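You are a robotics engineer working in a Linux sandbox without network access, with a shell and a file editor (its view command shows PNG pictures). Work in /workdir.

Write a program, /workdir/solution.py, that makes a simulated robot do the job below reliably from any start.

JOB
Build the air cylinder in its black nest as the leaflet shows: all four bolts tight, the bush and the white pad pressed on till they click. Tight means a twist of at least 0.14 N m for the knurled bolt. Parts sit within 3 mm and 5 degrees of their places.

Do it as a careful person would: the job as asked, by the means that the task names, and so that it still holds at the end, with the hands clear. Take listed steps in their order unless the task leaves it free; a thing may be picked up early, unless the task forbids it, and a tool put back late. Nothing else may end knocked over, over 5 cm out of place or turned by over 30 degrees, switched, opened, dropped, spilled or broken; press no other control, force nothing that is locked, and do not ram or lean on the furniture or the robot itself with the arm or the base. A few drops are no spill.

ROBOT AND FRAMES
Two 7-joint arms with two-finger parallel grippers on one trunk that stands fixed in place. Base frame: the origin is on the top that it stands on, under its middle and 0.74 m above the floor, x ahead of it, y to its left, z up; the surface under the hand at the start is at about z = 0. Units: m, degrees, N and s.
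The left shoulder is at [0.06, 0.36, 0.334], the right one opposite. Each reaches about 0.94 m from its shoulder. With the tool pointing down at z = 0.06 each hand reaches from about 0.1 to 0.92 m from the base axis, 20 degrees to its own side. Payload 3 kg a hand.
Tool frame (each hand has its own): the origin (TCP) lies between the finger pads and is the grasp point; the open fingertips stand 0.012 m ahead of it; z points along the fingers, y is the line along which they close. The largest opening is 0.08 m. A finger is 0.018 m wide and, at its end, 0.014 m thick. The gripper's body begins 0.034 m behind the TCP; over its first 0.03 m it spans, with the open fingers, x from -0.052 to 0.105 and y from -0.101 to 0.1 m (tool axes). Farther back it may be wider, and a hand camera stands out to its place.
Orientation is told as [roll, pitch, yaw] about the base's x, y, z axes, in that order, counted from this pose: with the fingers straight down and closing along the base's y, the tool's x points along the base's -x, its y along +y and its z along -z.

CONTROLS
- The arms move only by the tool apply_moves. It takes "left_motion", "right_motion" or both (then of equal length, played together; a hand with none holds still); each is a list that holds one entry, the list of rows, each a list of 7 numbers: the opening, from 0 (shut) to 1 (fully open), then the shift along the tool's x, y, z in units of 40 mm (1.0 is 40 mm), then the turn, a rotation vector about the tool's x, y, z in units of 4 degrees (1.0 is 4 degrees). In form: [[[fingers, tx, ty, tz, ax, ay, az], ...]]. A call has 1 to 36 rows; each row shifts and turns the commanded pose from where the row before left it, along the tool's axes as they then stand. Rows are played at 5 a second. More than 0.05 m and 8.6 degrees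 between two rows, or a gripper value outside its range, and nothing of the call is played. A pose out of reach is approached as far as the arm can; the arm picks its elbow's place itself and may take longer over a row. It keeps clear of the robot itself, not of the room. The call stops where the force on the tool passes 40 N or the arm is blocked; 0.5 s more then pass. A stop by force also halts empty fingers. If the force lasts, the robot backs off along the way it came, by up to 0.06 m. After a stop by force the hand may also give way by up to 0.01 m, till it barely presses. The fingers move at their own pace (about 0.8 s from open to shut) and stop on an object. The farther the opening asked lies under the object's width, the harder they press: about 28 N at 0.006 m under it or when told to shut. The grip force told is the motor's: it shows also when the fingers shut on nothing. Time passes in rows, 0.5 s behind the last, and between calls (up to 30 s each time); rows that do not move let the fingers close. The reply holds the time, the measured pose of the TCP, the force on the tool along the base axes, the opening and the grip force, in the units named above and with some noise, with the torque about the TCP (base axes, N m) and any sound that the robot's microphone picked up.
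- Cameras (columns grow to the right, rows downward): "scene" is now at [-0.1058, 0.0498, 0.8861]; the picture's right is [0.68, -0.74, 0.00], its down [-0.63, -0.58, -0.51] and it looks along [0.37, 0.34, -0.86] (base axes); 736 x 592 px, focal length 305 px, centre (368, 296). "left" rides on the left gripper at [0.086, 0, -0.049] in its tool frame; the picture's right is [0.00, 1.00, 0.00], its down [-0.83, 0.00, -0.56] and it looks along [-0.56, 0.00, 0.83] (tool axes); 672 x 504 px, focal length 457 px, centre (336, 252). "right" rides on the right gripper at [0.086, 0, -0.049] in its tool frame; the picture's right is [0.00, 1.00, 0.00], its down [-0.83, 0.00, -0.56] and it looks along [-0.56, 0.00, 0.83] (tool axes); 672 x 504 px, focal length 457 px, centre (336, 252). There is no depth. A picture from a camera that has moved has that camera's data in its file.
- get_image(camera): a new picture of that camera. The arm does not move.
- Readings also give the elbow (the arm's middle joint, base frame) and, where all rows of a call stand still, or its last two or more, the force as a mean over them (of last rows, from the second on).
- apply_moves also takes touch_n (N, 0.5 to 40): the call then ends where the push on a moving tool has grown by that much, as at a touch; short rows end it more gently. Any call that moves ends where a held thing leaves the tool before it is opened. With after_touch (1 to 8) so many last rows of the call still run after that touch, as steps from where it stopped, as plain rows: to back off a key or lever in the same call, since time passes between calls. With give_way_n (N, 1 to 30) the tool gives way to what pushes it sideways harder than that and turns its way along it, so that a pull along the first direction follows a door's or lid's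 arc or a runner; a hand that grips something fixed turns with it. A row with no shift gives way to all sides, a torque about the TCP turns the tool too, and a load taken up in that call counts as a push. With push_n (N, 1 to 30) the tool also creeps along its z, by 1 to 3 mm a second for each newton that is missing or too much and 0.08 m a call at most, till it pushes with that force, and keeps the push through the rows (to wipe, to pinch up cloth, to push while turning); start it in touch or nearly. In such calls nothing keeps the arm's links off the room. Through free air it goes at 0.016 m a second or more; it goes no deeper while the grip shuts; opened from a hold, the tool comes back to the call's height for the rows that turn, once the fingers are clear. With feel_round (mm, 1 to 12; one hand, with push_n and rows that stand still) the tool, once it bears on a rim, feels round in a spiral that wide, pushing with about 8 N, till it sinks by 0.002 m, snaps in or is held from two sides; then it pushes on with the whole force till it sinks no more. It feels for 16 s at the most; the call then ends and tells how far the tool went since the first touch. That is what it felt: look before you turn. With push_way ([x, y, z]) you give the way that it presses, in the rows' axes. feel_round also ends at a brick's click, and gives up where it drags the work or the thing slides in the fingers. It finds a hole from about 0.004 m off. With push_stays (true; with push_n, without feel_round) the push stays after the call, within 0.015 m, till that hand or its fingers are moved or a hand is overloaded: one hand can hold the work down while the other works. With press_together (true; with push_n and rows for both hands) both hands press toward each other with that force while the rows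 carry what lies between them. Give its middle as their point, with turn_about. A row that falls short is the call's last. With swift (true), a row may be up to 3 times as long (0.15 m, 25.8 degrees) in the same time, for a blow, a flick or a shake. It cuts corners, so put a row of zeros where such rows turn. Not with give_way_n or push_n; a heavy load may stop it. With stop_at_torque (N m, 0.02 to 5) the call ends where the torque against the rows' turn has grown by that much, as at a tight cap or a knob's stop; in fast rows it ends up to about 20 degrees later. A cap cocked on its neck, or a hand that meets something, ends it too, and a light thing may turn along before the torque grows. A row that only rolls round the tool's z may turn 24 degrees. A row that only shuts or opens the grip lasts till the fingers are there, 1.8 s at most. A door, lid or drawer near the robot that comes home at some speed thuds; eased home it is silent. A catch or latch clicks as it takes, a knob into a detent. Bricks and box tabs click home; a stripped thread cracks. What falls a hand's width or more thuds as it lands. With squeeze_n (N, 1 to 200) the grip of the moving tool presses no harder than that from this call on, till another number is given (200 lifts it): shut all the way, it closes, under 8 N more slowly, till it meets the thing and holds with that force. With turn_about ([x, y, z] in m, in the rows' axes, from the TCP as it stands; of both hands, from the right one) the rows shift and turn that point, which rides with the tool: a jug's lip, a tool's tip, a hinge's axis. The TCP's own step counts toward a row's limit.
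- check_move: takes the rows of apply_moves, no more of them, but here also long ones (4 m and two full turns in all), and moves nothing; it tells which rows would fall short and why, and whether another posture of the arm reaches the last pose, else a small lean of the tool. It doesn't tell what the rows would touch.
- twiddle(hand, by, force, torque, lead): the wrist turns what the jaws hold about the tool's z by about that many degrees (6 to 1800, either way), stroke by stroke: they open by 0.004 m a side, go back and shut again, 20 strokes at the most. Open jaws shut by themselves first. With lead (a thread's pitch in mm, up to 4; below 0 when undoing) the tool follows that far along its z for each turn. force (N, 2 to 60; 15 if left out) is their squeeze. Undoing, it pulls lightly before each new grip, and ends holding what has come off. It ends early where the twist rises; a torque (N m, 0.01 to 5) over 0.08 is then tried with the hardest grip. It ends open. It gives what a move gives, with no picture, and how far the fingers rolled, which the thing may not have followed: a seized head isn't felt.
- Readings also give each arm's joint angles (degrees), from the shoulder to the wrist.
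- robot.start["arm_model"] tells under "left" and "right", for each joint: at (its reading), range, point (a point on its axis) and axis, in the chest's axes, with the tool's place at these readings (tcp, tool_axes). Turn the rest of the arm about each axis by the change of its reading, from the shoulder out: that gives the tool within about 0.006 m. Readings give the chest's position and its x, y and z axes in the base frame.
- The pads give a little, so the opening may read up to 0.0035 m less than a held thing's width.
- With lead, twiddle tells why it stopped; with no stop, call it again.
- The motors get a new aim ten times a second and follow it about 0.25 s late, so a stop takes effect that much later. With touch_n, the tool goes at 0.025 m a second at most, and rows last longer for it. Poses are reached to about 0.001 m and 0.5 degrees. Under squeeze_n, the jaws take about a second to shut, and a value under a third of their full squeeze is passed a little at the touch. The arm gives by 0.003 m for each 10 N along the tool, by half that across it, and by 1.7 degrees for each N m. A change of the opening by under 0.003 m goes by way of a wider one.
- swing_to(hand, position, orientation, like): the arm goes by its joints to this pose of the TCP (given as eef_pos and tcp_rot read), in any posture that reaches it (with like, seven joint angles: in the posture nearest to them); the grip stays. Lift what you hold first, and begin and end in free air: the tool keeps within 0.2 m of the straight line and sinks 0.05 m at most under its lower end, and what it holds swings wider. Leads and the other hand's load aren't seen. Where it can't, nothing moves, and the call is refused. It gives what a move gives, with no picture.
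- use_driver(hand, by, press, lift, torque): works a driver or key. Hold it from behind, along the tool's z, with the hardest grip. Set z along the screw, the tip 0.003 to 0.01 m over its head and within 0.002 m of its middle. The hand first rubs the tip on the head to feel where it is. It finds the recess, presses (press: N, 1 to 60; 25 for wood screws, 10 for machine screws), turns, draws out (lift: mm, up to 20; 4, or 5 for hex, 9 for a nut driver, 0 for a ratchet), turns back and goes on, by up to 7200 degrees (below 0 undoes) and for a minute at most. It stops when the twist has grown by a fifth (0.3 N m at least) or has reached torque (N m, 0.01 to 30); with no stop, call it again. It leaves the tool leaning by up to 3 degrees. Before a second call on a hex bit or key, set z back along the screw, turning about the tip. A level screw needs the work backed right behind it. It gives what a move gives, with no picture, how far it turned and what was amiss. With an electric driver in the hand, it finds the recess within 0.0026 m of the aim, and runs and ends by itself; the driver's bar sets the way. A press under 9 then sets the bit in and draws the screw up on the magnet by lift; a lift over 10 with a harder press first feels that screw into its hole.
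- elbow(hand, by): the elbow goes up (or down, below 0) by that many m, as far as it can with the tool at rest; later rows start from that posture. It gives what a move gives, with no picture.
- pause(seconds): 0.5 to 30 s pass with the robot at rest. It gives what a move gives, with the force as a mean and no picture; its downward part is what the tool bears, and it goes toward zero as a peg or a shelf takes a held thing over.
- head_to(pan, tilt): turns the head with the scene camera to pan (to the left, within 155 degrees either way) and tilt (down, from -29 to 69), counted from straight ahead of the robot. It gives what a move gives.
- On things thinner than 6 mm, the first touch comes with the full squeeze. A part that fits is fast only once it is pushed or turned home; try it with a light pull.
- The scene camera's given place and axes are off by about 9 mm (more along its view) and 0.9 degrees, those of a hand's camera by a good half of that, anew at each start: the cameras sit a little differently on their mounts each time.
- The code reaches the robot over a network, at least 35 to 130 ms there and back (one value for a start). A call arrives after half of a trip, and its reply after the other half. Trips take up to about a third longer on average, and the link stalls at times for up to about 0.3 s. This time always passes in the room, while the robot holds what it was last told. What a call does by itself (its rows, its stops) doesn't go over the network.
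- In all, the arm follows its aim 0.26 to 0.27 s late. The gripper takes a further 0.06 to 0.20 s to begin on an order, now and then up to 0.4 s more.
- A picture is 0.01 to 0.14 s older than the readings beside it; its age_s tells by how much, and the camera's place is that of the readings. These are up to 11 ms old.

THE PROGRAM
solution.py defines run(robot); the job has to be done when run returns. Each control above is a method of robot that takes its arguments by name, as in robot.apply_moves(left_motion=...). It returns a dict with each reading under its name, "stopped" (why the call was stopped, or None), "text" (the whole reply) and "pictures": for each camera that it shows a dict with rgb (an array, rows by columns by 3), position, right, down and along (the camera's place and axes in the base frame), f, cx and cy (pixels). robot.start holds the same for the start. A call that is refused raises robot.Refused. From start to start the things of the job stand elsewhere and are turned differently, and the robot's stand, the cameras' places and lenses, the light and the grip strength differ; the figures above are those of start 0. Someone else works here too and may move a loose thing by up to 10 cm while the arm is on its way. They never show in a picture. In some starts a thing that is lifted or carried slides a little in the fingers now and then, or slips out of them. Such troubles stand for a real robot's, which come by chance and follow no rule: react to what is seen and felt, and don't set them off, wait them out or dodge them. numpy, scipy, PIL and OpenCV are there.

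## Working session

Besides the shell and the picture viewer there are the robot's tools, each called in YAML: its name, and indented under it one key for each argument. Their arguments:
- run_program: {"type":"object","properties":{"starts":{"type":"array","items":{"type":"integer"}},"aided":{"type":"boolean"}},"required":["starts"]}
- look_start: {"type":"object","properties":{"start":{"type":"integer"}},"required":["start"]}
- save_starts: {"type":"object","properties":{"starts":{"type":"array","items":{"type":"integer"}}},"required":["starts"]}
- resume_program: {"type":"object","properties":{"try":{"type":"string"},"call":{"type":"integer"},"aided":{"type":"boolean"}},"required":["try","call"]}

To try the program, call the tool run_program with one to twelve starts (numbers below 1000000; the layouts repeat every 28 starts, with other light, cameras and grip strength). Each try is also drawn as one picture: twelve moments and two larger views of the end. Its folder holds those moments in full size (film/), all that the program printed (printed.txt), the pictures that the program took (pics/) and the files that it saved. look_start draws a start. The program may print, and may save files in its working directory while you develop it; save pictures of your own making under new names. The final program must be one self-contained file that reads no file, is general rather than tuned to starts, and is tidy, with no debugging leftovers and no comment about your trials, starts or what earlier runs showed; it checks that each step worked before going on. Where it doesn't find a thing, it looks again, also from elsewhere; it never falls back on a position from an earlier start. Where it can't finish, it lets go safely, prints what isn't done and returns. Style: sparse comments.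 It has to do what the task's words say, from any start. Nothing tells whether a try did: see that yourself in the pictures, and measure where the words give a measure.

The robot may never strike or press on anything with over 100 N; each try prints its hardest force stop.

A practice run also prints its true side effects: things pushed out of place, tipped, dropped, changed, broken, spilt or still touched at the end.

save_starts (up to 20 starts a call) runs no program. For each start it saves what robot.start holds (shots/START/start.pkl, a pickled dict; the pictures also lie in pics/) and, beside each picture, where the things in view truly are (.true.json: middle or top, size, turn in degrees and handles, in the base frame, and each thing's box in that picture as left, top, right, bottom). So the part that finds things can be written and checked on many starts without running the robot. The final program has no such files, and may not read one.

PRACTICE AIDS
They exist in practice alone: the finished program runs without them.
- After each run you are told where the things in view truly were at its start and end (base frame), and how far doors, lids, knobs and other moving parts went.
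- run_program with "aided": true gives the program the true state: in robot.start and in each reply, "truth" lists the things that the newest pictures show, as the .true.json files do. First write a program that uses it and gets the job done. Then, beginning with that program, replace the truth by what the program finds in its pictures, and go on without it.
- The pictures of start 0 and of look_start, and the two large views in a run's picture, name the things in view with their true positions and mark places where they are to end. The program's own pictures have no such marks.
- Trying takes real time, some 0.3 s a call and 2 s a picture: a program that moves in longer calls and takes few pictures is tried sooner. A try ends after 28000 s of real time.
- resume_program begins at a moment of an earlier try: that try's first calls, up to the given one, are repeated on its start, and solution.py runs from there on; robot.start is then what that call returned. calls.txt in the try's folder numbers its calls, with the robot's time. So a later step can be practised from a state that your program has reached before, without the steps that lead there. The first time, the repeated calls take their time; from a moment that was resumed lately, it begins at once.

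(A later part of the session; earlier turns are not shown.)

```bash
cd /workdir; ls; ls dev src; wc -l src/*.py; cat dev/mk.sh
```

```text
__pycache__
data
dev
pics
runs
shots
solution.py
src
start0
dev:
ba0.py
base.py
cal0.py
calall.py
clut.py
det.py
detsum.py
dry.py
e1.py
e2.py
e3.py
e4.py
e5.py
e6.py
e7.py
e8.py
e9.py
hard.py
held.py
hook.py
kin.py
leaflet.png
lg.sh
lib.py
meas.py
mk.sh
mont.py
plan0.py
prof.py
ref.py
show.py
st.sh
sub.py
tw.sh

src:
00_head.py
10_kin.py
20_room.py
30_shapes.py
40_view.py
50_find.py
60_plan.py
70_arm.py
80_job.py
   70 src/00_head.py
  117 src/10_kin.py
  123 src/20_room.py
  191 src/30_shapes.py
  253 src/40_view.py
  130 src/50_find.py
  210 src/60_plan.py
  114 src/70_arm.py
  370 src/80_job.py
 1578 total
#!/bin/bash
# mk.sh [until] [resume_dir step] ; mk.sh final
cd /workdir
if [ "$1" = final ]; then cat src/*.py > solution.py; else
{ cat src/*.py dev/hook.py; echo "UNTIL = ${1:-99}"; if [ -n "$2" ]; then echo "RESUME = ('$2', $3)"; else echo "RESUME = None"; fi; [ -n "$4" ] && cat $4; } > solution.py; fi
python -m pyflakes solution.py 2>/dev/null | grep -v -E "redefinition|os'"; python -m py_compile solution.py
```

```bash
cd /workdir; cat src/00_head.py src/10_kin.py src/20_room.py
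```

```text
"""Builds the air cylinder in its nest, in the leaflet's order.

Lengths are in metres and angles in degrees, in the robot's base frame unless said otherwise.
"""
import itertools
from contextlib import suppress
from dataclasses import dataclass, replace
from functools import cache, cached_property, partial

import cv2
import numpy as np
from scipy import ndimage
from scipy.spatial.transform import Rotation

MM = 0.001
UP = np.array([0.0, 0.0, 1.0])
HANDS = ("left", "right")


class Trouble(Exception):
    """A step did not work."""


class Dropped(Trouble):
    """The hand has lost its part."""


def vec(*values):
    return np.hstack(values).astype(float)


def norm(v, axis=-1):
    return np.linalg.norm(v, axis=axis)


def unit(v):
    return v / np.maximum(norm(v)[..., None], 1e-12)


def wrap(angle, period=360.0):
    return (angle + period / 2) % period - period / 2


def rz(angle):
    a = np.radians(angle)
    c, s, o = np.cos(a), np.sin(a), np.zeros_like(a)
    return np.stack([c, -s, o, s, c, o, o, o, o + 1], -1).reshape(np.shape(a) + (3, 3))


def ry(angle):
    a = np.radians(angle)
    c, s, o = np.cos(a), np.sin(a), np.zeros_like(a)
    return np.stack([c, o, s, o, o + 1, o, -s, o, c], -1).reshape(np.shape(a) + (3, 3))


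def turned(rotvec):
    return Rotation.from_rotvec(rotvec, degrees=True).as_matrix()


def turn_of(R):
    return Rotation.from_matrix(R).as_rotvec(degrees=True)


DOWN = np.diag([-1.0, 1.0, -1.0])


def tool_axes(yaw, pitch=0.0):
    return rz(yaw) @ ry(pitch) @ DOWN


# ---------------------------------------------------------------- the arms' geometry
# The left arm is the mirror image of the right one.

SIDE = {"left": vec(1, -1, 1), "right": vec(1, 1, 1)}
SENSE = {"left": vec(-1, 1, -1, 1, -1, 1, -1), "right": np.ones(7)}
SHOULDER = vec(0.06, -0.36, 0.334)
UPPER_ARM, FOREARM, WRIST = vec(0.0825, 0, 0.316), vec(-0.0825, 0, 0.384), vec(-0.088, 0, 0.207)
Q_MIN, Q_MAX = vec(-164, -99, -164, 6, -164, -33, -209), vec(164, 99, 164, 174, 164, 179, 119)
CAMERA_AT, CAMERA_AXES = vec(0.086, 0, -0.049), ry(-34.09) @ rz(90.0)
TIP = 0.012
FULL_OPENING = 0.08

# Balls that cover the links: link, centre and radius in mm.
LINK_BALLS = np.array([
    [0, 0, 0, -300, 80], [0, -70, 0, -300, 85], [0, 0, 0, -235, 68],
    [1, 0, 0, -180, 60], [1, 0, -5, -130, 60], [1, 0, -45, -70, 58], [1, 0, -30, 0, 60], [1, 0, -75, 0, 58],
    [2, 0, 75, 0, 58], [2, 0, 30, 0, 60], [2, 0, 45, 70, 58], [2, 0, 5, 130, 60], [2, 0, 0, 190, 60],
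    [3, -70, 10, -75, 57], [3, -35, 45, -35, 53], [3, 0, 20, 0, 56], [3, 0, 60, 0, 55],
    [4, 0, -20, 0, 56], [4, 0, -60, 0, 55], [4, -35, -45, 35, 53], [4, -70, -10, 75, 57], [4, -82, 0, 120, 60],
    [5, 0, 0, -220, 58], [5, 0, 40, -180, 48], [5, 0, 75, -140, 32], [5, 0, 88, -100, 32], [5, 0, 92, -60, 36],
    [5, 0, 82, 0, 51], [5, 0, 40, 0, 52],
    [6, 0, 0, 0, 52], [6, -45, 0, 0, 48], [6, -88, 0, -38, 48], [6, -88, 0, 15, 48], [6, -88, 0, 70, 48],
], float)
BALL_LINK, BALL_AT, BALL_R = LINK_BALLS[:, 0].astype(int), LINK_BALLS[:, 1:4] * MM, LINK_BALLS[:, 4] * MM

# Balls that cover the gripper's body and its camera, in the tool frame.
PALM = MM * np.array(
    [[0, y, -66, 32] for y in np.linspace(-72, 72, 7)] + [[0, y, -92, 32] for y in np.linspace(-70, 70, 5)]
    + [[0, -60, -125, 30], [-27, 0, -60, 26], [60, 0, -105, 18], [85, 0, -88, 18], [92, 0, -62, 27]])


def link_frames(hand, q):
    """Origins and axes of links 0 to 6 and of the tool, for one posture or many."""
    t = np.moveaxis(np.asarray(q, float) * SENSE[hand], -1, 0)
    axes = [rz(0 * t[0])]
    for turn, angle in zip((rz, ry, rz, ry, rz, ry, rz), t):
        axes.append(axes[-1] @ turn(angle))
    shoulder = axes[0] @ (SHOULDER * SIDE[hand])
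    elbow = shoulder + axes[3] @ UPPER_ARM
    wrist = elbow + axes[4] @ FOREARM
    origins = [shoulder] * 3 + [elbow] * 2 + [wrist] * 2 + [wrist + axes[6] @ WRIST]
    return np.stack(origins, -2), np.stack(axes, -3)


def tool_pose(hand, q):
    origins, axes = link_frames(hand, q)
    return origins[..., 7, :], axes[..., 7, :, :]


def arm_balls(hand, q):
    """Centres of the link balls followed by the palm balls."""
    origins, axes = link_frames(hand, q)
    link = np.r_[BALL_LINK, [7] * len(PALM)]
    local = np.vstack([BALL_AT, PALM[:, :3]]) * SIDE[hand]
    return origins[..., link, :] + np.einsum("...kij,kj->...ki", axes[..., link, :, :], local)


ARM_R = np.r_[BALL_R, PALM[:, 3]]


@cache
def hand_balls(hand, opening):
    """A finer cover of the gripper in the tool frame: palm, its lower face, camera and fingers."""
    face = [[x, y, -39, 5] for x in np.linspace(-20, 20, 5) for y in np.linspace(-97, 97, 19)]
    face += [[x, y, z, 5] for x, z in ((-34, -39), (-47, -39), (-47, -58)) for y in (-15, 0, 15)]
    camera = [[x, y, -42 - 0.67 * (102 - x), 5] for x in (70, 81, 92, 102) for y in (-17, -6, 6, 17)]
    fingers = [[x, side * (opening / MM / 2 + y), z, 3]
               for side in (1, -1) for x in (-6.5, 0, 6.5)
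               for z, thick in ((9, 14), (2, 16), (-6, 19), (-14, 23), (-22, 26), (-30, 27))
               for y in (3, thick - 3)]
    return np.vstack([PALM * vec(SIDE[hand], 1), MM * np.array(face + camera + fingers)])


def postures(hand, p, R, step=2.0):
    """All postures that put the tool at a pose, sampled over the last joint."""
    last = np.arange(Q_MIN[6], Q_MAX[6], step)
    t7, branch = np.tile(last * SENSE[hand][6], 2), np.repeat([1, -1], len(last))
    R6 = R @ rz(-t7)
    reach = p - R6 @ WRIST - SHOULDER * SIDE[hand]
    a, b = norm(UPPER_ARM), norm(FOREARM)
    with np.errstate(invalid="ignore"):
        t4 = np.degrees(np.arccos((norm(reach) ** 2 - a * a - b * b) / (2 * a * b))
                        + np.arctan2(UPPER_ARM[0], UPPER_ARM[2]) - np.arctan2(FOREARM[0], FOREARM[2]))
        v4, v6 = ry(-t4) @ UPPER_ARM + FOREARM, np.einsum("nji,nj->ni", R6, reach)
        t6 = np.degrees(branch * np.arccos(v4[:, 2] / np.hypot(v6[:, 0], v6[:, 2]))
                        - np.arctan2(v6[:, 0], v6[:, 2]))
        t6 = wrap(t6 - 90) + 90
        v5 = np.einsum("nij,nj->ni", ry(t6), v6)
        t5 = wrap(np.degrees(np.arctan2(v4[:, 1], v4[:, 0]) - np.arctan2(v5[:, 1], v5[:, 0])))
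    R3 = R6 @ ry(-t6) @ rz(-t5) @ ry(-t4)
    found = []
    for s in (1, -1):
        t1, t3 = np.arctan2(s * R3[:, 1, 2], s * R3[:, 0, 2]), np.arctan2(s * R3[:, 2, 1], -s * R3[:, 2, 0])
        t2 = s * np.arccos(np.clip(R3[:, 2, 2], -1, 1))
        found.append(np.stack([*np.degrees([t1, t2, t3]), t4, t5, t6, t7], 1) * SENSE[hand])
    q = np.concatenate(found)
    return q[joint_room(q) >= 0]


def joint_room(q):
    return np.minimum(q - Q_MIN, Q_MAX - q).min(-1)


def jacobian(hand, q):
    origins, axes = link_frames(hand, q)
    spin = np.stack([axes[..., k + 1, :, 2 - k % 2] for k in range(7)], -2) * SENSE[hand][:, None]
    shift = np.cross(spin, origins[..., 7:, :] - origins[..., 1:, :])
    return np.swapaxes(np.concatenate([shift, spin], -1), -1, -2)


def own_gap(balls):
    """Least gap between the parts of one arm that can meet."""
    link = np.r_[BALL_LINK, [7] * len(PALM)]
    i, j = np.nonzero((link[:, None] <= 2) & (link >= 5) | (link[:, None] == 5) & (link == 7))
    return (norm(balls[..., i, :] - balls[..., j, :]) - ARM_R[i] - ARM_R[j]).min(-1)


# ---------------------------------------------------------------- obstacles and paths

ARM_GAP = 0.012
OWN_GAP = 0.02
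WALL_TRIM = 0.05
LEAFLET_WIDTH, LEAFLET_DEPTH, LEAFLET_HEIGHT, LEAFLET_LEAN = 0.42, 0.19, 0.27, 0.575
MAST = np.array([[-0.03 - 0.09 * z, 0.02 * z, z, 0.09 if z > 0.7 else 0.06] for z in np.linspace(0, 0.95, 16)])
FIELD_FROM, FIELD_TO, VOXEL = vec(-0.1, -0.8, 0), vec(0.8, 1.0, 0.5), 0.01
PARKED = vec(0, -50, 0, 100, 0, 110, 0)


def block(xy, top, half=(0, 0), radius=0.0, yaw=0.0):
    """An upright obstacle whose outline is a rectangle grown by a radius."""
    return vec(xy[:2], yaw, half, radius, top)


ARM_FEET = [block(SHOULDER * SIDE[hand] - vec(0.04, 0, 0), 0.1, (0.045, 0.01), 0.085) for hand in HANDS]


def block_gaps(blocks, points):
    """Distances from points to each block, along a new last axis."""
    x, y, yaw, hx, hy, radius, top = np.reshape(blocks, (-1, 7)).T
    dx, dy = points[..., 0, None] - x, points[..., 1, None] - y
    c, s = np.cos(np.radians(yaw)), np.sin(np.radians(yaw))
    u, v = np.abs(dx * c + dy * s) - hx, np.abs(dy * c - dx * s) - hy
    aside = np.hypot(np.maximum(u, 0), np.maximum(v, 0)) + np.minimum(np.maximum(u, v), 0) - radius
    above = points[..., 2, None] - top
    return np.hypot(np.maximum(aside, 0), np.maximum(above, 0)) + np.minimum(np.maximum(aside, above), 0)


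@dataclass
class Room:
    """What an arm has to keep clear of. Clutter is a field of distances to all that has no model."""
    left_wall: float
    front_wall: float
    leaflets: tuple = ()
    blocks: tuple = ()
    balls: tuple = tuple(MAST)
    clutter: np.ndarray = None

    def gap(self, centres, radii):
        x, y, z = np.moveaxis(centres, -1, 0)
        trim = WALL_TRIM * np.clip(-x / 0.05, 0, 1)
        gap = np.minimum(self.left_wall - trim - y, self.front_wall - x)
        for leaflet in self.leaflets:
            u, v, _ = np.moveaxis(leaflet.local(centres), -1, 0)
            face = (z * LEAFLET_LEAN - u - 4 * MM) / np.hypot(LEAFLET_LEAN, 1)
            gap = np.minimum(gap, np.maximum(np.maximum(face, np.abs(v) - LEAFLET_WIDTH / 2), z - LEAFLET_HEIGHT))
        flat = centres.reshape(-1, 3)
        low, high = flat.min(0) - 0.15, flat.max(0) + 0.15
        balls = np.reshape(self.balls, (-1, 4))
        balls = balls[((balls[:, :3] + balls[:, 3:] > low) & (balls[:, :3] - balls[:, 3:] < high)).all(1)]
        if len(balls):
            square = (centres ** 2).sum(-1)[..., None] - 2 * centres @ balls[:, :3].T + (balls[:, :3] ** 2).sum(1)
            gap = np.minimum(gap, (np.sqrt(np.abs(square)) - balls[:, 3]).min(-1))
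        if len(self.blocks):
            near = z - radii < np.reshape(self.blocks, (-1, 7))[:, 6].max() + 0.05
            gap[near] = np.minimum(gap[near], block_gaps(self.blocks, centres[near]).min(-1))
        if self.clutter is not None:
            cells = np.moveaxis((centres - FIELD_FROM) / VOXEL, -1, 0)
            gap = np.minimum(gap, ndimage.map_coordinates(self.clutter, cells, order=1, mode="nearest"))
        return (gap - radii).min(-1)

    def spare(self, hand, q):
        """Room that the arm's links have beyond the least allowed; negative where they lack it."""
        balls = arm_balls(hand, q)
        moving = np.nonzero(BALL_LINK >= 2)[0]
        centres, radii = balls[..., moving, :], BALL_R[moving]
        outside = np.minimum(self.gap(centres, radii), (centres[..., 2] - radii).min(-1))
        return np.minimum(outside - ARM_GAP, own_gap(balls) - OWN_GAP)


def placed(balls, p, R):
    """Centres of tool-frame balls for one tool pose or many."""
    return p[..., None, :] + balls[:, :3] @ np.swapaxes(R, -1, -2)


def between(a, b, step):
    return np.linspace(a, b, int(np.abs(b - a).max() / step) + 2)


def find_path(start, goal, spare, tries):
    """Postures from start to goal whose straight connections are clear (RRT-Connect)."""
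    ends = np.array([start, goal])
    lack = np.minimum(spare(ends), 0) - 0.001

    def clear_part(a, b):
        q = between(a, b, 2.0)
        excused = (lack * np.clip(1.5 - np.abs(q[:, None] - ends).max(-1) / 16, 0, 1)).min(1)
        bad = np.nonzero(spare(q) < excused)[0]
        return q if not len(bad) else q[:bad[0]]

    def joined(a, b):
        q = clear_part(a, b)
        return len(q) > 0 and np.allclose(q[-1], b)

    def grow(tree, target):
        branch = min(tree, key=lambda nodes: norm(nodes[-1] - target))
        q = clear_part(branch[-1], target)
        if len(q) < 2:
            return None
        tree.append(branch + [q[-1] if np.allclose(q[-1], target) else q[len(q) * 3 // 4]])
        return tree[-1]

    if joined(start, goal):
        return [goal]
    random = np.random.default_rng(0)
    trees = [[[start]], [[goal]]]
    for k in range(tries):
        around = start + (goal - start) * random.uniform()
        target = np.clip(around + random.normal(0, 10 + 3 * np.sqrt(k), 7), Q_MIN + 3, Q_MAX - 3)
        first = grow(trees[k % 2], target)
        second = first and grow(trees[1 - k % 2], first[-1])
        if second and np.allclose(first[-1], second[-1]):
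            nodes = (first + second[-2::-1])[::-1 if k % 2 else 1]
            path, at = [], 0
            while at < len(nodes) - 1:
                at = next(j for j in range(len(nodes) - 1, at, -1) if j == at + 1 or joined(nodes[at], nodes[j]))
                path.append(nodes[at])
            return path
    return None
```

```bash
cd /workdir; cat src/30_shapes.py src/40_view.py
```

```text
# ---------------------------------------------------------------- the things' shapes

CORNERS = np.array([[1, 1], [-1, -1], [1, -1], [-1, 1]])
BOLT_HOLES = 21.5 * CORNERS


@dataclass
class Solid:
    """A rectangle grown by a radius that changes with the height; a cylinder if the rectangle is a point."""
    radii: np.ndarray
    heights: np.ndarray
    at: np.ndarray
    half: np.ndarray

    def holds(self, points, skin):
        off = np.abs(points[..., :2] - self.at) - self.half
        aside = norm(np.maximum(off, 0)) + np.minimum(off.max(-1), 0)
        z = points[..., 2]
        return ((aside < np.interp(z, self.heights, self.radii) + skin)
                & (z > self.heights[0] - skin) & (z < self.heights[-1] + skin))

    def rims(self):
        """Points of the level edges, each followed by the edge's direction."""
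        found = []
        for r, z in zip(self.radii, self.heights):
            if not self.half.any():
                for a in np.linspace(0, 2 * np.pi, 4 * int(4 + r / MM / 2), endpoint=False):
                    found.append(vec(self.at + r * vec(np.cos(a), np.sin(a)), z, -np.sin(a), np.cos(a), 0))
                continue
            for out, side in itertools.product(np.eye(2), (1, -1)):
                along = out[::-1]
                for s in np.linspace(-0.9, 0.9, int(self.half @ along / MM / 2) + 2):
                    offset = side * out * (self.half + r) + s * along * self.half
                    found.append(vec(self.at + offset, z, along, 0))
        return found

    def flanks(self, eye):
        """The same for the upright edges, or for a round solid's outlines as seen from a point."""
        found = []
        to_eye = eye[:2] - self.at
        for k in np.nonzero((np.diff(self.heights) > 3 * MM) & (np.diff(self.radii) == 0))[0]:
            r, low, high = self.radii[k], *self.heights[k:k + 2]
            if self.half.any():
                feet = [corner * (self.half + r * out) for corner in CORNERS for out in np.eye(2) if r]
            else:
                angles = np.arctan2(to_eye[1], to_eye[0]) + vec(1, -1) * np.arccos(min(r / norm(to_eye), 1))
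                feet = [r * vec(np.cos(a), np.sin(a)) for a in angles if norm(to_eye) > 1.5 * r]
            for z in np.linspace(low, high, int(np.sqrt((high - low) / MM) * 2) + 3)[1:-1]:
                found += [(*(self.at + foot), z, 0, 0, 1) for foot in feet]
        return found


def solid(*profile, at=(0, 0), half=(0, 0)):
    """From (radius, height) pairs, going up, in mm."""
    return Solid(*np.transpose(profile) * MM, vec(at) * MM, vec(half) * MM)


class Shape:
    def __init__(self, bodies, hollows=(), rims=None):
        self.bodies, self.hollows = bodies, hollows
        self.height = max(s.heights[-1] for s in bodies)
        self.radius = max(norm(np.abs(s.at) + s.half) + s.radii.max() for s in bodies)
        self.rims = np.array(rims or [row for s in (*bodies, *hollows) for row in s.rims()])

    def holds(self, points):
        inside = np.any([s.holds(points, -0.03 * MM) for s in self.bodies], 0)
        for s in self.hollows:
            inside[inside] = ~s.holds(points[inside], 0.03 * MM)
        return inside


SHAPES = {
    "nest": Shape([solid((0, 0), (0, 7.7), half=(47.8, 57.7)),
                   *[solid((0, 8), (0, 18), at=at, half=half) for at, half in (
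                       ((34.2, 0), (2.8, 29)), ((0, 34.2), (29, 2.8)), ((0, -34.2), (29, 2.8)),
                       ((-33.4, 20), (2, 9)), ((-33.4, -20), (2, 9)))]]),
    "rear head": Shape([solid((2, 0), (2, 24), half=(27, 27)), solid((0, 7), (0, 17), at=(-36.5, 0), half=(7.5, 5))],
                       [solid((13.3, 14.2), (13.3, 17.2), (14.1, 18), (19.3, 18), (19.3, 22.5), (20.8, 24)),
                        *[solid((3.1, 4), (3.1, 21.7), (5.4, 24), at=at) for at in BOLT_HOLES]]),
    "cushion ring": Shape([solid((12.1, 0), (13, 0.9), (13, 8.7), (12, 9.7))], [solid((4.95, 0), (4.95, 9.7))]),
    "barrel": Shape([solid((18.4, 0), (19, 0.6), (19, 69.4), (18.4, 70))],
                    [solid((17, 0), (16, 1), (16, 69), (17, 70))]),
    "piston": Shape([solid((13.6, 0), (15.5, 1.9), (15.5, 5.5), (15.5, 8.7), (15.5, 13.5), (5, 13.6), (5, 110.6),
                           (3.6, 112))]),
    "magnet ring": Shape([solid((13.3, 0), (13.9, 0.6), (13.9, 8.7), (13.4, 9.2))],
                         [solid((6.45, 0), (5.45, 1), (5.45, 8.2), (6.45, 9.2))]),
    "spring": Shape([solid((11, 2), (11, 38))]),
    "front head": Shape([solid((2, 0), (2, 22), half=(27, 27))],
                        [solid((20.8, 0), (19.3, 1.5), (19.3, 6), (9.2, 6), (8.2, 7), (8.2, 21), (9.2, 22)),
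                         *[solid((3.3, 0), (3.3, 20.9), (4.45, 22), at=at) for at in BOLT_HOLES]]),
    "bush": Shape([solid((6.8, 0), (8, 1.2), (8, 12.8), (12, 12.8), (12, 20.8), (11.6, 21.2))],
                  [solid((5.35, 0), (5.35, 20.8), (5.75, 21.2))]),
    "bolt": Shape([solid((2.2, 0), (2.9, 0.8), (2.9, 22), (2.9, 94), (5.75, 94), (5.75, 107), (8.85, 107.2),
                         (8.85, 121.1), (8, 122))]),
    "wiper ring": Shape([solid((9.5, 0), (10, 0.5), (10, 8.5), (9.5, 9))], [solid((6, 0), (6, 9))]),
    "pad": Shape([solid((10.4, 0), (11, 0.6), (11, 18.5), (8.5, 21))]),
    "bolt block": Shape([solid((0, 0), (0, 55), half=(85, 18))]),
    "leaflet": Shape([solid((0, 0), (0, 4), at=(4, 0), half=(4, LEAFLET_WIDTH / MM / 2))]),
    "pads": Shape([solid((0, 0), (0, 1))], rims=[
        *[vec(MM * vec(9, side * 49.4, z), 0, 0, 1) for side in (1, -1) for z in np.linspace(2, 8, 8)],
        *[vec(MM * vec(9, side * y, 9.75), 0, 1, 0) for side in (1, -1) for y in np.linspace(44, 52, 8)]]),
}


@dataclass(eq=False)
class Thing:
    """A shape at a place: the middle of its foot, and its axes."""
    kind: str
    at: np.ndarray
    axes: np.ndarray

    @property
    def shape(self):
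        return SHAPES[self.kind]

    @property
    def axis(self):
        return self.axes[:, 2]

    @property
    def middle(self):
        return self.at + self.axis * self.shape.height / 2

    @property
    def top(self):
        return self.at + self.axis * self.shape.height

    @property
    def yaw(self):
        return np.degrees(np.arctan2(self.axes[1, 0], self.axes[0, 0]))

    @property
    def size(self):
        return np.hypot(self.shape.radius, self.shape.height / 2)

    def local(self, points):
        return (points - self.at) @ self.axes

    def moved(self, twist):
        """Shifted, and turned about its middle by a rotation vector."""
        turn = turned(twist[3:])
        return Thing(self.kind, self.middle + twist[:3] + turn @ (self.at - self.middle), turn @ self.axes)

    def blocks(self):
        if self.axis[2] < 0.99:
            heading, half = np.degrees(np.arctan2(self.axis[1], self.axis[0])), norm((self.middle - self.at)[:2])
            top = max(self.at[2], self.top[2]) + self.shape.radius * norm(self.axis[:2])
            return [block(self.middle, top, (half, 0), self.shape.radius, heading)]
        return [block(self.at + self.axes @ vec(s.at, z), self.at[2] + z, s.half, r, self.yaw)
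                for s in self.shape.bodies for k, (r, z) in enumerate(zip(s.radii, s.heights))
                if (s.radii[k + 1:] < r).all()]

    def balls(self):
        """Balls that cover it."""
        body = self.shape.bodies[0]
        if body.half.any():
            points, radii = self.shape.rims[::3, :3], 5 * MM
        else:
            heights = np.linspace(0, self.shape.height, int(self.shape.height / 0.012) + 2)
            rings = np.interp(heights, body.heights, body.radii)[:, None, None] * rz(np.arange(0, 360, 45))[:, 0]
            points, radii = (rings + heights[:, None, None] * UP).reshape(-1, 3), 2 * MM
        return np.c_[self.at + points @ self.axes.T, np.full(len(points), radii)]

    def carried(self, at, axes):
        """From a tool's frame into the base frame."""
        return Thing(self.kind, at + axes @ self.at, axes @ self.axes)

    def in_tool(self, at, axes):
        return Thing(self.kind, (self.at - at) @ axes, axes.T @ self.axes)

    def edges(self, eye):
        rows = np.vstack([self.shape.rims, *[row for s in self.shape.bodies for row in s.flanks(self.local(eye))]])
        return self.at + rows[:, :3] @ self.axes.T, rows[:, 3:] @ self.axes.T

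    def hides(self, points, eye):
        ray, to_middle = unit(eye - points), self.middle - points
        nearest = (to_middle * ray).sum(-1)
        chord = np.sqrt(np.maximum(self.size ** 2 - (to_middle ** 2).sum(-1) + nearest ** 2, 0))
        first, last = np.maximum(nearest - chord, 0), nearest + chord
        hit = last > first
        if not hit.any():
            return hit
        along = first[hit, None] + (last - first)[hit, None] * np.linspace(0.02, 1, 48) ** 1.6
        hit[hit] = self.shape.holds(self.local(points[hit, None] + along[..., None] * ray[hit, None])).any(-1)
        return hit


def standing(kind, xy, yaw=0.0, z=0.0):
    return Thing(kind, vec(xy[:2], z), rz(yaw))


# ---------------------------------------------------------------- pictures

LENS_DOUBT = vec(4 * MM, 4 * MM, 7 * MM, 0.4, 0.4, 0.4)
FINGER = MM * np.array([[x, y, z] for x in (-11, 11) for y, z in ((-2, 13), (15, 13), (-2, -22), (29, -22))])
WOOD_TINT = vec(0.25, -0.44, 4.5)
COLOURS = {
    "wood": ((-0.1, 0.11), (-0.24, 0.17), (-1.3, 0.8)),
    "blue": ((-3, -0.55), (0.6, 3), (-3, 3)),
    "yellow": ((-0.15, 0.12), (-3, -0.55), (-1, 3)),
    "green": ((-3, -0.3), (-3, -0.04), (-1.6, 3)),
    "copper": ((0.05, 0.45), (-0.8, -0.2), (-1.6, 3)),
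    "red": ((0.45, 3), (-0.1, 1), (-3, 3)),
    "light": ((-0.36, -0.13), (0.2, 0.6), (-0.45, 3)),
    "dark": ((-0.36, -0.09), (0.18, 0.65), (-4, -0.3)),
}


def grid(xs, ys, step, z=0.0):
    x, y = np.meshgrid(np.arange(*xs, step), np.arange(*ys, step), indexing="ij")
    return np.stack([x, y, np.full_like(x, z)], -1)


class View:
    """A hand camera's picture. Its lens, shared by all that camera's views, holds the mount's error:
    a shift and a turn in the camera's axes."""

    def __init__(self, picture, lens, opening, balls):
        self.rgb = np.ascontiguousarray(picture["rgb"])
        self.tones = np.sqrt(np.float32(self.rgb) + 10)
        self.given_at = vec(picture["position"])
        self.given_axes = turned(turn_of(np.transpose([picture[k] for k in ("right", "down", "along")])))
        self.f, self.centre = picture["f"], vec(picture["cx"], picture["cy"]) - 0.5
        self.lens, self.opening, self.balls = lens, opening, balls
        self.tool = self.given_axes @ CAMERA_AXES.T
        self.tcp = self.given_at - self.tool @ CAMERA_AT

    @property
    def eye(self):
        return self.given_at + self.given_axes @ self.lens[:3]

    @property
    def axes(self):
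        return self.given_axes @ turned(self.lens[3:])

    def project(self, points):
        seen = (points - self.eye) @ self.axes
        return seen[..., :2] / np.maximum(seen[..., 2:], MM) * self.f + self.centre

    def rays(self, pixels):
        axes = self.axes
        return unit((pixels - self.centre) / self.f @ axes[:, :2].T + axes[:, 2])

    def sample(self, image, pixels, smooth=cv2.INTER_LINEAR):
        rows = np.float32(pixels).reshape(len(pixels), -1, 2)
        return cv2.remap(image, rows, None, smooth).reshape(pixels.shape[:-1] + image.shape[2:])

    def open_pixels(self, fingers=False):
        """Where the robot is not in the picture's way."""
        mask = np.zeros(self.rgb.shape[:2], np.uint8)
        mask[2:-2, 2:-2] = 1
        for side in () if fingers else (1, -1):
            corners = self.tcp + (FINGER + vec(0, self.opening / 2, 0)) * vec(1, side, 1) @ self.tool.T
            cv2.fillConvexPoly(mask, cv2.convexHull(np.int32(self.project(corners).round())), 0)
        eye, axes = self.eye, self.axes
        around = np.linspace(0, 2 * np.pi, 16)[:, None]
        for ball in self.balls[(self.balls[:, :3] - eye) @ axes[:, 2] > self.balls[:, 3]]:
            u = unit(np.cross(ball[:3] - eye, axes[:, 0]))
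            v = unit(np.cross(ball[:3] - eye, u))
            outline = self.project(ball[:3] + ball[3] * (u * np.cos(around) + v * np.sin(around)))
            cv2.fillConvexPoly(mask, np.int32(np.clip(outline, -3e4, 3e4)), 0)
        return mask

    def shows(self, points):
        return self.sample(self.open_pixels(), self.project(points), cv2.INTER_NEAREST) > 0

    @cached_property
    def tints(self):
        """Logarithms of red over green, blue over green and green, counted from the table's wood."""
        spots = grid((0.1, 0.42), (-0.55, 0.55), 0.005).reshape(-1, 3)
        logs = np.log(cv2.GaussianBlur(np.float32(self.rgb), (0, 0), 0.7) + 8)
        tints = logs[..., [0, 2, 1]] - logs[..., 1:2] * np.float32([1, 1, 0])
        seen = self.sample(tints, self.project(spots))[self.shows(spots)]
        seen = np.vstack([seen, tints[::40, ::40].reshape(-1, 3)])
        return tints - np.float32(np.median([WOOD_TINT, *seen[norm((seen - WOOD_TINT)[:, :2]) < 0.2]], 0))

    def colour(self, name):
        """How well each pixel has that colour, from 0 to 1."""
        low, high = np.float32(COLOURS[name]).T
        inside = np.minimum(self.tints - low, high - self.tints) / np.float32([0.05, 0.1, 0.3])
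        return np.clip(np.minimum(np.minimum(inside[..., 0], inside[..., 1]), inside[..., 2]) + 0.5, 0, 1)

    @cached_property
    def coils(self):
        """The spring as a filled outline."""
        green = self.colour("green")
        count, labels = cv2.connectedComponents(cv2.dilate(np.uint8(green > 0.5), np.ones((5, 5))))
        filled = np.zeros(self.rgb.shape, np.float32)
        for k in range(1, count):
            cv2.fillConvexPoly(filled, cv2.convexHull(np.argwhere((labels == k) & (green > 0.5))[:, ::-1]), (3, 3, 3))
        return cv2.GaussianBlur(filled, (0, 0), 1)

    @cached_property
    def features(self):
        grey = np.uint8(255 * (cv2.cvtColor(self.rgb, cv2.COLOR_RGB2GRAY) / 255) ** 0.7)
        mask = cv2.erode(self.open_pixels(), np.ones((15, 15)))
        points, looks = cv2.SIFT_create(1200, enable_precise_upscale=True).detectAndCompute(grey, mask)
        return np.array([point.pt for point in points]), looks


# ---------------------------------------------------------------- fitting shapes to edges

PROBE = 0.5


class Edges:
    """The visible edge points of a thing in a view, with the picture's contrast across each of them."""

    def __init__(self, thing, view, others=(), reach=0.0):
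        eye = view.eye
        points, directions = thing.edges(eye)
        mask = view.open_pixels(fingers=thing.kind == "pads")
        keep = view.sample(mask, view.project(points), cv2.INTER_NEAREST) > 0
        for other in {thing, *others}:
            keep[keep] = ~other.hides(points[keep], eye)
        self.thing, self.view, self.points = thing, view, points[keep]
        self.pixels = view.project(self.points)
        along = unit(view.project(self.points + 0.1 * MM * directions[keep]) - self.pixels)
        self.across = along[:, ::-1] * (1, -1)
        self.count = int(reach * view.f / norm(thing.middle - eye) / PROBE) + 8
        self.contrast = np.zeros((len(self.points), 2 * self.count + 1))
        if len(self.points):
            steps = np.arange(-self.count, self.count + 1)[:, None] * PROBE
            line = self.pixels[:, None] + steps * self.across[:, None]
            image = view.coils if thing.kind == "spring" else view.tones
            colour = np.mean([view.sample(image, line + k * along[:, None]) for k in (-1.2, 0, 1.2)], 0)
            slope = norm(ndimage.gaussian_filter1d(colour, 0.6 / PROBE, axis=1, order=1)) / PROBE
            shown = ndimage.minimum_filter1d(view.sample(mask, line, cv2.INTER_NEAREST), 5, axis=1)
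            self.contrast = shown * slope / (slope + 1.0)

    def slopes(self, twists):
        """How far each point goes across its edge, in pixels, under each twist of the thing."""
        arms = self.points - self.thing.middle
        shifts = twists[:, None, :3] + np.cross(np.radians(twists[:, None, 3:]), arms)
        return ((self.view.project(self.points + 0.01 * shifts) - self.pixels) * self.across).sum(-1).T / 0.01

    def support(self, offsets):
        """Summed contrast for each column of offsets."""
        index = np.clip(np.round(offsets / PROBE).astype(int) + self.count, 0, 2 * self.count)
        return np.take_along_axis(self.contrast, index, 1).sum(0)

    def nearest(self, offsets, width):
        """The offset of the edge that the picture shows near each given one, and its weight."""
        left, here, right = self.contrast[:, :-2], self.contrast[:, 1:-1], self.contrast[:, 2:]
        bend = np.minimum(left - 2 * here + right, -1e-9)
        places = (np.arange(1 - self.count, self.count) + (left - right) / bend / 2) * PROBE
        weight = (here > left) * (here >= right) * here ** 2 / (1 + ((places - offsets[:, None]) / width) ** 2) ** 2
        best = np.arange(len(weight)), weight.argmax(1)
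        return places[best], weight[best]


def twists(shifts=(), turns=()):
    return np.array([vec(shift, 0, 0, 0) for shift in shifts] + [vec(0, 0, 0, turn) for turn in turns])


def level(shift, turn=0.0):
    """The ways in which a standing thing may be off."""
    return twists(shift * np.eye(3)[:2], [turn * UP] * bool(turn))


def fit(thing, views, doubts, others=(), searched=3):
    """The thing where its edges match the pictures best, and their mean contrast there.

    Doubts are twists that span how far it may be off; the first few are searched through."""
    spans = norm(doubts[:, :3]) + np.radians(norm(doubts[:, 3:])) * thing.size
    seen = [Edges(thing, view, others, norm(spans)) for view in views]
    seen = [edges for edges in seen if len(edges.points) > 8]
    if not seen:
        return thing, 0.0
    slopes = [edges.slopes(doubts) for edges in seen]
    pixels = np.percentile(np.abs(np.vstack(slopes)), 90, axis=0)[:searched]
    counts = np.ceil(pixels / max(0.7, (np.prod(2 * pixels + 1) / 15000) ** (1 / len(pixels)))).astype(int)
    axes = [np.linspace(-1, 1, 2 * n + 1) for n in counts] + [[0.0]] * (len(doubts) - len(counts))
    trials = np.reshape(np.meshgrid(*axes), (len(doubts), -1))
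    x = trials[:, np.argmax(sum(edges.support(J @ trials) for edges, J in zip(seen, slopes)))]
    for _ in range(2):
        guess = thing.moved(x @ doubts)
        seen = [Edges(guess, edges.view, others, 0) for edges in seen]
        slopes = [edges.slopes(doubts) for edges in seen]
        J, step = np.vstack(slopes), np.zeros(len(x))
        for width in (2.0, 1.5, 1.2, 1.0, 1.0):
            found, weight = np.hstack([edges.nearest(part @ step, width) for edges, part in zip(seen, slopes)])
            step = np.linalg.solve(J.T * weight @ J + np.eye(len(x)), J.T * weight @ found - x)
        x = x + step
    return thing.moved(x @ doubts), float(np.sqrt(weight).sum() / max(len(weight), 1))


# ---------------------------------------------------------------- calibrating the hand cameras

PAD_DOUBT = MM * np.array([[5], [6], [1.5]])


def pads_in(view):
    """The open pads' tips and their borders on the fingers."""
    return Thing("pads", view.tcp, view.tool)


def matched_pixels(a, b):
    if min(len(a.features[0]), len(b.features[0])) < 2:
        return np.zeros((2, 0, 2))
    pairs = [(m.queryIdx, m.trainIdx) for m, second in cv2.BFMatcher().knnMatch(a.features[1], b.features[1], k=2)
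             if m.distance < 0.75 * second.distance]
    i, j = np.reshape(pairs, (-1, 2)).astype(int).T
    return np.array([a.features[0][i], b.features[0][j]])


def ray_misses(a, b, pixels):
    base, first, second = unit(b.eye - a.eye), a.rays(pixels[0]), b.rays(pixels[1])
    across = np.cross(base, first), np.cross(base, second)
    return (across[0] * second).sum(1) / np.hypot(norm(across[0]), norm(across[1])) * a.f


def adjust(lenses, pairs, scales, marks=()):
    """One round of robust least squares on the lenses."""
    found = [edges.nearest(np.zeros(len(edges.points)), 2.0)[0] for edges in marks]

    def errors(x):
        for lens, values in zip(lenses, x.reshape(-1, 6)):
            lens[:] = values * LENS_DOUBT
        return np.hstack([ray_misses(*pair) for pair in pairs] + [
            ((edges.view.project(edges.points) - edges.pixels) * edges.across).sum(1) - offsets
            for edges, offsets in zip(marks, found)])

    x = (np.array(lenses) / LENS_DOUBT).ravel()
    error, step = errors(x), np.zeros(len(x))
    J = np.transpose([errors(x + change / 100) - error for change in np.eye(len(x))]) * 100
    for scale in np.repeat(scales, 6):
        weight = 8 * scale ** 2 / (scale ** 2 + (error + J @ step) ** 2) ** 2
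        step = -np.linalg.solve(J.T * weight @ J + np.eye(len(x)), J.T * weight @ error + x)
    errors(x + step)


def calibrate(views, lenses):
    """Sets the lenses so that rays to shared features meet and the pads show where they are."""
    pairs = [(a, b, matched_pixels(a, b)) for a, b in itertools.combinations(views, 2) if norm(a.eye - b.eye) > 0.02]
    adjust(lenses, pairs, (12, 6, 3, 1.5))
    for lens in lenses:
        lens[:3] += np.median([
            (view.tcp - fit(pads_in(view), [view], twists(PAD_DOUBT * view.given_axes.T))[0].at) @ view.given_axes
            for view in views if view.lens is lens], 0)
    for _ in range(2):
        adjust(lenses, pairs, (2, 1), [Edges(pads_in(view), view) for view in views])
```

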